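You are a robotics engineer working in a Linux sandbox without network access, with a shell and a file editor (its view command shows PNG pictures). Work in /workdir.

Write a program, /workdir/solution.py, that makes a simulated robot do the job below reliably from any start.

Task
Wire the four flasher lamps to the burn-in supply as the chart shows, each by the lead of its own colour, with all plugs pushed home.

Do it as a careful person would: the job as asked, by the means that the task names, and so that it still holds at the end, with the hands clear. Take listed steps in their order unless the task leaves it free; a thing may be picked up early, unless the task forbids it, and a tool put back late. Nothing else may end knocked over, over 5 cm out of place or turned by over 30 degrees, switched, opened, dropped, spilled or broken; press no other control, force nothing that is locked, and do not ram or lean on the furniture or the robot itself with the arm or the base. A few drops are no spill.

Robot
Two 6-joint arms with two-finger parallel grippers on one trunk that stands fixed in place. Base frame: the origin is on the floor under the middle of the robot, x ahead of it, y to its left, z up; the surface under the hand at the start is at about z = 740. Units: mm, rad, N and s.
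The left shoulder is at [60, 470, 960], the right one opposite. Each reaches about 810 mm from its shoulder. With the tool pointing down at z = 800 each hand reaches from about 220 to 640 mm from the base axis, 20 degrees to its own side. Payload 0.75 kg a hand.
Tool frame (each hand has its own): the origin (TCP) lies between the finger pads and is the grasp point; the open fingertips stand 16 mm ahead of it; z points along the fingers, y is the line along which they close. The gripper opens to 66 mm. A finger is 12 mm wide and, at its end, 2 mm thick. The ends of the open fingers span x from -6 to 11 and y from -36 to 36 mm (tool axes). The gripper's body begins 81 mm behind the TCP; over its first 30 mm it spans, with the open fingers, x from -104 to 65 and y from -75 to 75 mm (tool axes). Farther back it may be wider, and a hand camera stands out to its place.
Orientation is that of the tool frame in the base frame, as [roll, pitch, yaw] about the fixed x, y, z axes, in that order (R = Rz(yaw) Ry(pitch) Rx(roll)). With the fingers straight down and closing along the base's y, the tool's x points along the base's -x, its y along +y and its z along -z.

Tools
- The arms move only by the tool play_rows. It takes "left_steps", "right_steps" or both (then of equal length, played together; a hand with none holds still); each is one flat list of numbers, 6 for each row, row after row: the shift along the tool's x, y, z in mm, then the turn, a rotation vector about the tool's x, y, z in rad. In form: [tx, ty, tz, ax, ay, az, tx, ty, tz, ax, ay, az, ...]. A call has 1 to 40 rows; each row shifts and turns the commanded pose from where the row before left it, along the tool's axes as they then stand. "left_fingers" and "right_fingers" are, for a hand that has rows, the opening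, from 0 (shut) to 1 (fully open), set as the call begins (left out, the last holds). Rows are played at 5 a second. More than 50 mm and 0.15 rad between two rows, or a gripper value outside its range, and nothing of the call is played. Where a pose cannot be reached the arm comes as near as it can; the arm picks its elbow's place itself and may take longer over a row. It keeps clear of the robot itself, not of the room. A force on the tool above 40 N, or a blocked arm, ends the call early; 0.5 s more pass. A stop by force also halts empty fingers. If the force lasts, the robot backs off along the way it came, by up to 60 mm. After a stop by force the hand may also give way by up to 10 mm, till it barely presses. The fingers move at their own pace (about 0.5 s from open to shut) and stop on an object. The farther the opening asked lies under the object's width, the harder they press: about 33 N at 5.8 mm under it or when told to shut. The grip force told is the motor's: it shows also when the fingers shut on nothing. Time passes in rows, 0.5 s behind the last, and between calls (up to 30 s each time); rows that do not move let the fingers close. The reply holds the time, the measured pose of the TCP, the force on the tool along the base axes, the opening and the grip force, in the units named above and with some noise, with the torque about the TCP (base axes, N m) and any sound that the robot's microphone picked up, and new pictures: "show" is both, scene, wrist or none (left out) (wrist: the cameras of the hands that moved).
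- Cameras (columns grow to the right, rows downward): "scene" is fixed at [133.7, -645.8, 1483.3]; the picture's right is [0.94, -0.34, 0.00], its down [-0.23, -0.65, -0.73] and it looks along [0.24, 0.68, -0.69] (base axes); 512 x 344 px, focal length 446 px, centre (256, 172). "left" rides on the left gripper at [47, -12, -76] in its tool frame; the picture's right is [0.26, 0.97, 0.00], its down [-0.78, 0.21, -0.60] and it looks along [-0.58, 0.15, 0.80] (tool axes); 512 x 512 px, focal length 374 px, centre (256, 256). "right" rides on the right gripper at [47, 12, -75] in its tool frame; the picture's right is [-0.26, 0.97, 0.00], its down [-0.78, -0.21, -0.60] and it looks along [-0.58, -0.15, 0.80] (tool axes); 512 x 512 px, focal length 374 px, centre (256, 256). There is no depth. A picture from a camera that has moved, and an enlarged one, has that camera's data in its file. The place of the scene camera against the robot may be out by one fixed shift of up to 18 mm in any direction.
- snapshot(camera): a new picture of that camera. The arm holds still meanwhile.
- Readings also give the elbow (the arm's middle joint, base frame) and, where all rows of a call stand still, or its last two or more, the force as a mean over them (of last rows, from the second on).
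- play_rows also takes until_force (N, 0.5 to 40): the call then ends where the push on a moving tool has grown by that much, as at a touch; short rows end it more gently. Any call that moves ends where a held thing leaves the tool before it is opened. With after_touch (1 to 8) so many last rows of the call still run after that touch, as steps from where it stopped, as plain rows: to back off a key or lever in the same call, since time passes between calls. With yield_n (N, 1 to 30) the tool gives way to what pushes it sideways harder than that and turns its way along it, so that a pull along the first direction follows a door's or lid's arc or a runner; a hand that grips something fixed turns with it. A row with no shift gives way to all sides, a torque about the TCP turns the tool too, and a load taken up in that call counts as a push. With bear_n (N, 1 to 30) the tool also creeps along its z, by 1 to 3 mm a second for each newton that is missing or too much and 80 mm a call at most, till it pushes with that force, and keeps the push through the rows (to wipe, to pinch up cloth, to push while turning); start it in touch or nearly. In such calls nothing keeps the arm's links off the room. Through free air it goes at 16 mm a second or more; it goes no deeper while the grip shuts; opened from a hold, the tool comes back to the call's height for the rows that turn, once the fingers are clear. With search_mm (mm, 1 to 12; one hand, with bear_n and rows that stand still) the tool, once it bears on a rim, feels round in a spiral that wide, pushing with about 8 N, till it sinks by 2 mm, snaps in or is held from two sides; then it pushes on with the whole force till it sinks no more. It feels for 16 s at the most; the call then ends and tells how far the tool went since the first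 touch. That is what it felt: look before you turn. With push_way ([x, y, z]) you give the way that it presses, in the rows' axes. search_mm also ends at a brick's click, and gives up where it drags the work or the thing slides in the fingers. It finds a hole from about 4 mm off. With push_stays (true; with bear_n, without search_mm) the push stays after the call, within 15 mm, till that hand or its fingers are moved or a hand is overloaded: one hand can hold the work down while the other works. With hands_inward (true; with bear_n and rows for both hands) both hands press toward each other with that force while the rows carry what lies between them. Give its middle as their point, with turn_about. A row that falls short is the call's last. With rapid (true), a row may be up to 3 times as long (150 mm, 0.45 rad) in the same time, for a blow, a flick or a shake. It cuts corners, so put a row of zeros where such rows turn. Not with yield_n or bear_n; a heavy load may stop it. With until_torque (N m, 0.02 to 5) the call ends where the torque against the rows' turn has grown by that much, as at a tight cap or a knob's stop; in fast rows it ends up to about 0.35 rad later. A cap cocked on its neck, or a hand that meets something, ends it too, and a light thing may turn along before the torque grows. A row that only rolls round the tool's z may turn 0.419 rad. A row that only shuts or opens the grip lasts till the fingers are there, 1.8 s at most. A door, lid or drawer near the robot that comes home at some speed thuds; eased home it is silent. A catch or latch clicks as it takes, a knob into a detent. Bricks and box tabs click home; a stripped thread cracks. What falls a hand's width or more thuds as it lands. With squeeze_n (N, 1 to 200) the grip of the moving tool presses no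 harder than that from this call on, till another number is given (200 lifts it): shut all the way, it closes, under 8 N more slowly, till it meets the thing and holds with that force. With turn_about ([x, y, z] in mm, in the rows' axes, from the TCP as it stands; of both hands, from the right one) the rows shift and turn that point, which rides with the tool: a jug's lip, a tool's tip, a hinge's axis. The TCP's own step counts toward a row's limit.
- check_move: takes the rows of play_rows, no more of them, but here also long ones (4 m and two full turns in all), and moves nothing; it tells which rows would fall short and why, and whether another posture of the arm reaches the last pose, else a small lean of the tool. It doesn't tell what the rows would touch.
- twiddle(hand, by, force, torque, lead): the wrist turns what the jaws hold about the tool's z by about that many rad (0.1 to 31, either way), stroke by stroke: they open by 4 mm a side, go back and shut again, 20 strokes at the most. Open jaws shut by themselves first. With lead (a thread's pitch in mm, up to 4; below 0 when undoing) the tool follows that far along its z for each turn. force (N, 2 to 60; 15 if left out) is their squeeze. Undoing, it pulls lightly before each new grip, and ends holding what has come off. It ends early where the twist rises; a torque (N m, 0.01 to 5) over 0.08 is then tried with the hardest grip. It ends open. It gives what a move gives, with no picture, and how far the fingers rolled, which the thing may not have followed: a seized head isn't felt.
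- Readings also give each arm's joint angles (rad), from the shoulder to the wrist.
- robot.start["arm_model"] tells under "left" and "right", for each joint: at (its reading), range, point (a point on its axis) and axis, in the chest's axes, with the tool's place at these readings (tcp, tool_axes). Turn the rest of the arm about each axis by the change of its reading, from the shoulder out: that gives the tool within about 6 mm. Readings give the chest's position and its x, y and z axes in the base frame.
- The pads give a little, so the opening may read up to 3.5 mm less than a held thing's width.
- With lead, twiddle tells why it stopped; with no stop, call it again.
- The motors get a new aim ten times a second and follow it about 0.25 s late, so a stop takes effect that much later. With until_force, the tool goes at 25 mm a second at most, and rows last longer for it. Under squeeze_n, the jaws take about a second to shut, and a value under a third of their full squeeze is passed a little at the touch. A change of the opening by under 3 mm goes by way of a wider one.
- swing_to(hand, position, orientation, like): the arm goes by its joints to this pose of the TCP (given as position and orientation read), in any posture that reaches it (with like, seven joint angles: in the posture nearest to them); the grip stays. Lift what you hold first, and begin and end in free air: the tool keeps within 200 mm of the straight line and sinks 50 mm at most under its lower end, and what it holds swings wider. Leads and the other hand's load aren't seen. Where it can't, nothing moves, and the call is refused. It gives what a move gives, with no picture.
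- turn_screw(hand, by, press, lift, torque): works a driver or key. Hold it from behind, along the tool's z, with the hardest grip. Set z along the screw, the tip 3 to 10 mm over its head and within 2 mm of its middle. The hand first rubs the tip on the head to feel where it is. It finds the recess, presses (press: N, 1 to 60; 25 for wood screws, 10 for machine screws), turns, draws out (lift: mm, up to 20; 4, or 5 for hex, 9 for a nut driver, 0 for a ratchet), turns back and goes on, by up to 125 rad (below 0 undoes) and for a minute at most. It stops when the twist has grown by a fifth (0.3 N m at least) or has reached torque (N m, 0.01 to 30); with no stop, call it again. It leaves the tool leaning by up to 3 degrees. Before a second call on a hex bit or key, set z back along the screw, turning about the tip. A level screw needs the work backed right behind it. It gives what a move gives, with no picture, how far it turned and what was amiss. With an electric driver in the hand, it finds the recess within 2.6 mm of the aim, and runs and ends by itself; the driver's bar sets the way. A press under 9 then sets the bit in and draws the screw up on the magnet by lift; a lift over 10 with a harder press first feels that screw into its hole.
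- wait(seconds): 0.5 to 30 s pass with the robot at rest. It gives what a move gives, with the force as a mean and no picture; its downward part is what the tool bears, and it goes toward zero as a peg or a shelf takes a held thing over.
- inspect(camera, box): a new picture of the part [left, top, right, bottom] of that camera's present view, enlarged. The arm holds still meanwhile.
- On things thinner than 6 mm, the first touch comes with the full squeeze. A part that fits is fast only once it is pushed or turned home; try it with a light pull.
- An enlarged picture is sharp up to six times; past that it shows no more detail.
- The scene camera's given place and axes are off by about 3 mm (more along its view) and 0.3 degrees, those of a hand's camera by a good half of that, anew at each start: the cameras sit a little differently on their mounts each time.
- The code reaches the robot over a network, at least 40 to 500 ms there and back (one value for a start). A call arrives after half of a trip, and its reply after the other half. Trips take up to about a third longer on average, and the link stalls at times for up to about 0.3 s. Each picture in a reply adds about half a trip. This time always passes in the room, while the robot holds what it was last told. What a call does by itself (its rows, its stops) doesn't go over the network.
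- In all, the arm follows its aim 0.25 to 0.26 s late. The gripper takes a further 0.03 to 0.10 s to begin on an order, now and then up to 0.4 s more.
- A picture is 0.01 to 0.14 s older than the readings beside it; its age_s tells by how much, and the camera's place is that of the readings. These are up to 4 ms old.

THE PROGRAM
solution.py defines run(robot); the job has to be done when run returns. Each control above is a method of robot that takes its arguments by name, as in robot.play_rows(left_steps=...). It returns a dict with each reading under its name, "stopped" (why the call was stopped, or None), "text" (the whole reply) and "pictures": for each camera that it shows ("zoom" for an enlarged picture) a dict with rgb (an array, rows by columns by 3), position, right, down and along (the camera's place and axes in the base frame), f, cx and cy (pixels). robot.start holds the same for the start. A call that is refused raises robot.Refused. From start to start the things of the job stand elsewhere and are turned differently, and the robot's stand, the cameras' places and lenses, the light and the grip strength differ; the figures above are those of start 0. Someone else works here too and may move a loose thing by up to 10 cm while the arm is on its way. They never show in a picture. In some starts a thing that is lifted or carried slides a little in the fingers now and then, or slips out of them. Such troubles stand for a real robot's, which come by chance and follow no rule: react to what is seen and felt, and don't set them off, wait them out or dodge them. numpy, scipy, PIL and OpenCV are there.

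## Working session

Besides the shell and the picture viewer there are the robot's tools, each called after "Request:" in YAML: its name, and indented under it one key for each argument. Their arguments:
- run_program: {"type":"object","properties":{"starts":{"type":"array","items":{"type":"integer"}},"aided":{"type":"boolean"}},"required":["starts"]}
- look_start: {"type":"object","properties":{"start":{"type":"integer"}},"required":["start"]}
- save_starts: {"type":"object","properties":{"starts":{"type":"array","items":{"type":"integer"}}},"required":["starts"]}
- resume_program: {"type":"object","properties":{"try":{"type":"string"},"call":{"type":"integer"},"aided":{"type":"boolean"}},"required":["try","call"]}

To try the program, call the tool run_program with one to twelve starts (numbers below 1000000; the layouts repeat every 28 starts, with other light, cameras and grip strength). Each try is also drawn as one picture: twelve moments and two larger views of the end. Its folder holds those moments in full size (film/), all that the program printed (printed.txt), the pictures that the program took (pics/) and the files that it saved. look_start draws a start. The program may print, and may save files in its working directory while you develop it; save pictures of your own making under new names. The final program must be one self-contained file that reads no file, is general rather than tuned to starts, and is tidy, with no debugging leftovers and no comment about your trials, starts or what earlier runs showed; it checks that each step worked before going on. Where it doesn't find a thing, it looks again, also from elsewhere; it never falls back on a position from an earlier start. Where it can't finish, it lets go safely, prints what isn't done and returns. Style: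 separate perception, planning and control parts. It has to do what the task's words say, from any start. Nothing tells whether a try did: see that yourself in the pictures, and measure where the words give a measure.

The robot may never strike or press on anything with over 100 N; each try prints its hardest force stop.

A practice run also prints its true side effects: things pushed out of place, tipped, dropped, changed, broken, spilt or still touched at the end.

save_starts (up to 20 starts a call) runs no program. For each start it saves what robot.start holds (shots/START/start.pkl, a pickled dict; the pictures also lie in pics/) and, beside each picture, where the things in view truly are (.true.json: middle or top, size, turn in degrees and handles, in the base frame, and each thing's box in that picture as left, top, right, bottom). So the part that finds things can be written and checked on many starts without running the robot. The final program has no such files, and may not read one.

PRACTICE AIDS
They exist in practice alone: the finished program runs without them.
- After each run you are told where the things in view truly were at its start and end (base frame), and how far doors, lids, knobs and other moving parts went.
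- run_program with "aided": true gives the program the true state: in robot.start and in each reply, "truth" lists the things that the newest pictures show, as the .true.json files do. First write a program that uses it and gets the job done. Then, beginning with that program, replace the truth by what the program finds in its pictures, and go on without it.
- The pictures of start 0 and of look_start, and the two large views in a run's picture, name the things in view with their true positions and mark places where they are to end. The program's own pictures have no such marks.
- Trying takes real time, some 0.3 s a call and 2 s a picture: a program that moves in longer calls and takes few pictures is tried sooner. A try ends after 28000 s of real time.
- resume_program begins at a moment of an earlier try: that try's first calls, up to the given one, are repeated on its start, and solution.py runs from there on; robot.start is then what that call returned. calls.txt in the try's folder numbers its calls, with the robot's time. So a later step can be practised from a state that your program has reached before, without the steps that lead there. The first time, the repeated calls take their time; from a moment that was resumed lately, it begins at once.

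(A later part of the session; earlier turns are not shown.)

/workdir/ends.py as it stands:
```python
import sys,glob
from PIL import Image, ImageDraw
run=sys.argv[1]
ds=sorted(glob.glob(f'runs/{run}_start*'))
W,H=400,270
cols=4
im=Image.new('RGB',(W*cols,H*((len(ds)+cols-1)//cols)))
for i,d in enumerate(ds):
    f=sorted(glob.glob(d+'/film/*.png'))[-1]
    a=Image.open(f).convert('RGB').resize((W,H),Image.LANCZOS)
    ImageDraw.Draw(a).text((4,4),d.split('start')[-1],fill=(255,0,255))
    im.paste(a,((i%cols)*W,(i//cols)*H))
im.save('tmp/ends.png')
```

```bash
cd /workdir && python ends.py 035 && for k in 219 226; do echo == $k; head -3 runs/035_start$k/calls.txt | cut -c1-220; grep -niE "stop|limit" runs/035_start$k/calls.txt | cut -c1-260 | head; done; cat runs/03[345]_start*/printed.txt | sed -E 's/(red|yellow|green|blue)/C/g; s/(left|right)/S/g; s/[0-9.]+/N/g' | cut -c1-90 | sort | uniq -c | sort -rn
```

```text
== 219
1 4.2 s play_rows
2 8.6 s play_rows
3 15.0 s play_rows
== 226
1 4.2 s play_rows
2 8.3 s play_rows
3 14.7 s play_rows
     28 All four lamps are wiC, and all eight plugs are homeN
      5 Trying again, as the C lead is not where it was seenN
      5 Trying again, as another lead lies on the C oneN
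      5 Pushing the plug in the C lead's socket on the supply home once moreN
      5 Pushing the plug in the C lead's socket on the lamp home once moreN
      4 Trying again, as the fingers shut to N mm, which is not the C lead aloneN
      2 Trying again, as the plug lies so in the hand that it can't go into the C lead's socket on
      2 Trying again, as the lead slipped in the S handN
      2 Trying again, as the S arm was stopped: stopped in row N (S hand): the force on the tool p
      2 Trying again, as something is in the way of the S handN
      1 The plug has come out of the C lead's socket on the supplyN
      1 The plug has come out of the C lead's socket on the lampN
```

View /workdir/tmp/ends.png

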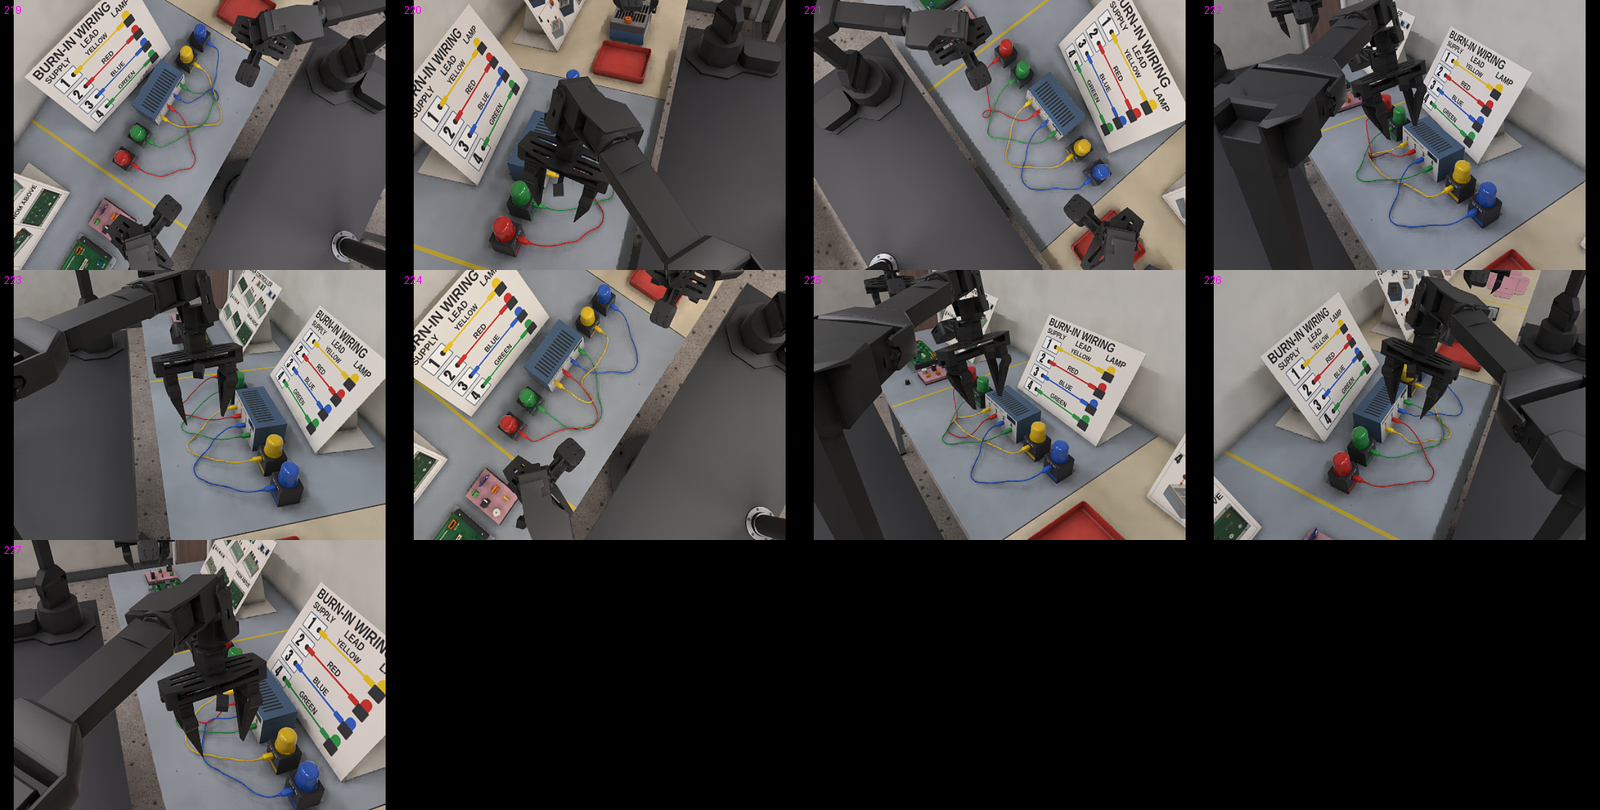

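```bash
cd /workdir && for d in runs/03[345]_start*; do cmp -s solution.py $d/solution.py || echo "differs $d"; done; ls -d runs/03[345]_start* | wc -l; grep -niE "truth|debug|trial|\blog\(|keep\(|checkpoint|pickle|imwrite|open\(|todo|earlier run|start [0-9]" solution.py; echo ---; grep -n "print(" solution.py; echo ---; sed -n '/^class Job/,$p' solution.py | tail -130
```

```text
28
791:        logs, weights, count = logs + weight * np.log(np.array(shares) + 0.04), weights + weight, count + shown
---
1946:                print(f"The plug has come out of {socket}.")
1964:                print(f"A lead hangs on the {side} hand.")
1995:            print(f"Trying again, as {trouble}.")
2003:        print(f"Pushing the plug in {insertion.socket} home once more.")
2008:            print(f"Trying again, as {trouble}.")
2040:            print(f"Giving up, as {trouble}.")
2049:            print(f"Not done: there is no plug in {socket}.")
2051:            print(f"Not done: the plug in {insertion.socket} may not be home.")
2053:            print("Not done: no lamp is wired.")
2055:            print("All four lamps are wired, and all eight plugs are home.")
---
        """The bay from the lookouts and the overviews, or else from nearer and from other sides."""
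        views = []
        for side, arm in self.arms.items():
            if closely:
                target = np.array([-120, 90 if side == "left" else -90, 0])
                views += arm.tour(viewpoints(arm.model, side, target, (230, 280), 2, [arm.lookout]))
            else:
                views += [arm.look(), *arm.tour(self.overviews[side])]
            retire(arm)
        return views

    def check_sockets(self, views):
        """Notes which sockets have a plug in them, and how deep it sits; a tug on its lead may draw it out."""
        for socket, insertion in self.insertions.items():
            share = shows_plug(views, socket)
            if socket.filled and share < 0.3:
                print(f"The plug has come out of {socket}.")
                insertion.proved = False
            socket.filled = share >= (0.3 if socket.filled else 0.85)
            if socket.filled and (depth := plug_depth(views, socket)) is not None:
                insertion.depths.append(depth)

    def find_plugs(self, table):
        plugs = []
        for colour in dict.fromkeys(socket.colour for socket in self.open_sockets):
            seated = [socket for socket in self.sockets if socket.colour == colour and socket.filled]
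            plugs += table.plugs(colour, seated, self.phantoms)
        return plugs

    def look(self, closely):
        """The table and the loose plugs on it. If one doesn't show, it looks again from nearer."""
        views = self.pictures(False)
        for side, arm in self.arms.items():
            while self.shakes < self.MOST_SHAKES and hangs_on_hand([v for v in views if v.side == side], self.sockets):
                print(f"A lead hangs on the {side} hand.")
                self.shakes += 1
                shake_off(arm)
                views = self.pictures(False)
        self.check_sockets(views)
        table = Table(views, self.sockets)
        plugs = self.find_plugs(table)
        if closely or sum(plug.share > 0 for plug in plugs) < len(self.open_sockets):
            table = Table(views + self.pictures(True), self.sockets)
            plugs = self.find_plugs(table)
        return table, plugs

    def plug_in(self, arm, move, held):
        insertion = self.insertions[move.socket] = Insertion(arm, move.socket, held, self.planner)
        try:
            insertion.run()
        except Failed:
            put_back(arm, move.plug, insertion.held, self.planner)
            raise

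    def make(self, move):
        arm, colour = self.arms[move.hold.side], move.plug.colour
        try:
            held = pick_up(arm, move.plug, move.hold, self.planner)
            if move.socket:
                self.plug_in(arm, move, held)
            else:
                lay_down(arm, move.goal, held)
            self.planner.forget_failures(colour)
            self.phantoms = [plug for plug in self.phantoms if plug.colour != colour]
        except Failed as trouble:
            print(f"Trying again, as {trouble}.")
            self.planner.note_failure(move.hold, SIDES if isinstance(trouble, Misjudged) else [arm.side])
            if isinstance(trouble, NotThere) and move.hold.on_body:
                self.phantoms.append(move.plug)
            let_go(arm)
        retire(arm)

    def secure(self, insertion):
        print(f"Pushing the plug in {insertion.socket} home once more.")
        side, held = self.planner.way_back(insertion.socket)
        try:
            insertion.repeat(self.arms[side], held)
        except Failed as trouble:
            print(f"Trying again, as {trouble}.")
            let_go(self.arms[side])
        retire(self.arms[side])

    def decide(self, closely):
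        """Looks at the table. Returns the insertion that has to be secured, else the next move, else None."""
        table, plugs = self.look(closely)
        loose = [insertion for insertion in self.doubted(2.0 if self.open_sockets else 0.8)
                 if insertion.repeats < self.MOST_REPEATS]
        step = loose[0] if loose else self.planner.next_move(plugs, table)
        return step

    def wire(self):
        stuck = 0
        for _ in range(self.MOST_MOVES):
            step = self.decide(closely=stuck > 0)
            if isinstance(step, Insertion):
                self.secure(step)
            elif step:
                stuck = 0
                self.make(step)
            elif self.open_sockets and stuck < 3:
                stuck, self.phantoms = stuck + 1, []
            else:
                return
        self.check_sockets(self.pictures(False))

    def run(self):
        try:
            self.prepare()
            self.wire()
        except Failed as trouble:
            print(f"Giving up, as {trouble}.")
            for arm in self.arms.values():
                let_go(arm)
                with suppress(Failed):
                    arm.withdraw()
        self.report()

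    def report(self):
        for socket in self.open_sockets:
            print(f"Not done: there is no plug in {socket}.")
        for insertion in self.doubted(1.5):
            print(f"Not done: the plug in {insertion.socket} may not be home.")
        if not self.sockets:
            print("Not done: no lamp is wired.")
        elif not self.open_sockets and not self.doubted(1.5):
            print("All four lamps are wired, and all eight plugs are home.")


def run(robot):
    Job(robot).run()
```

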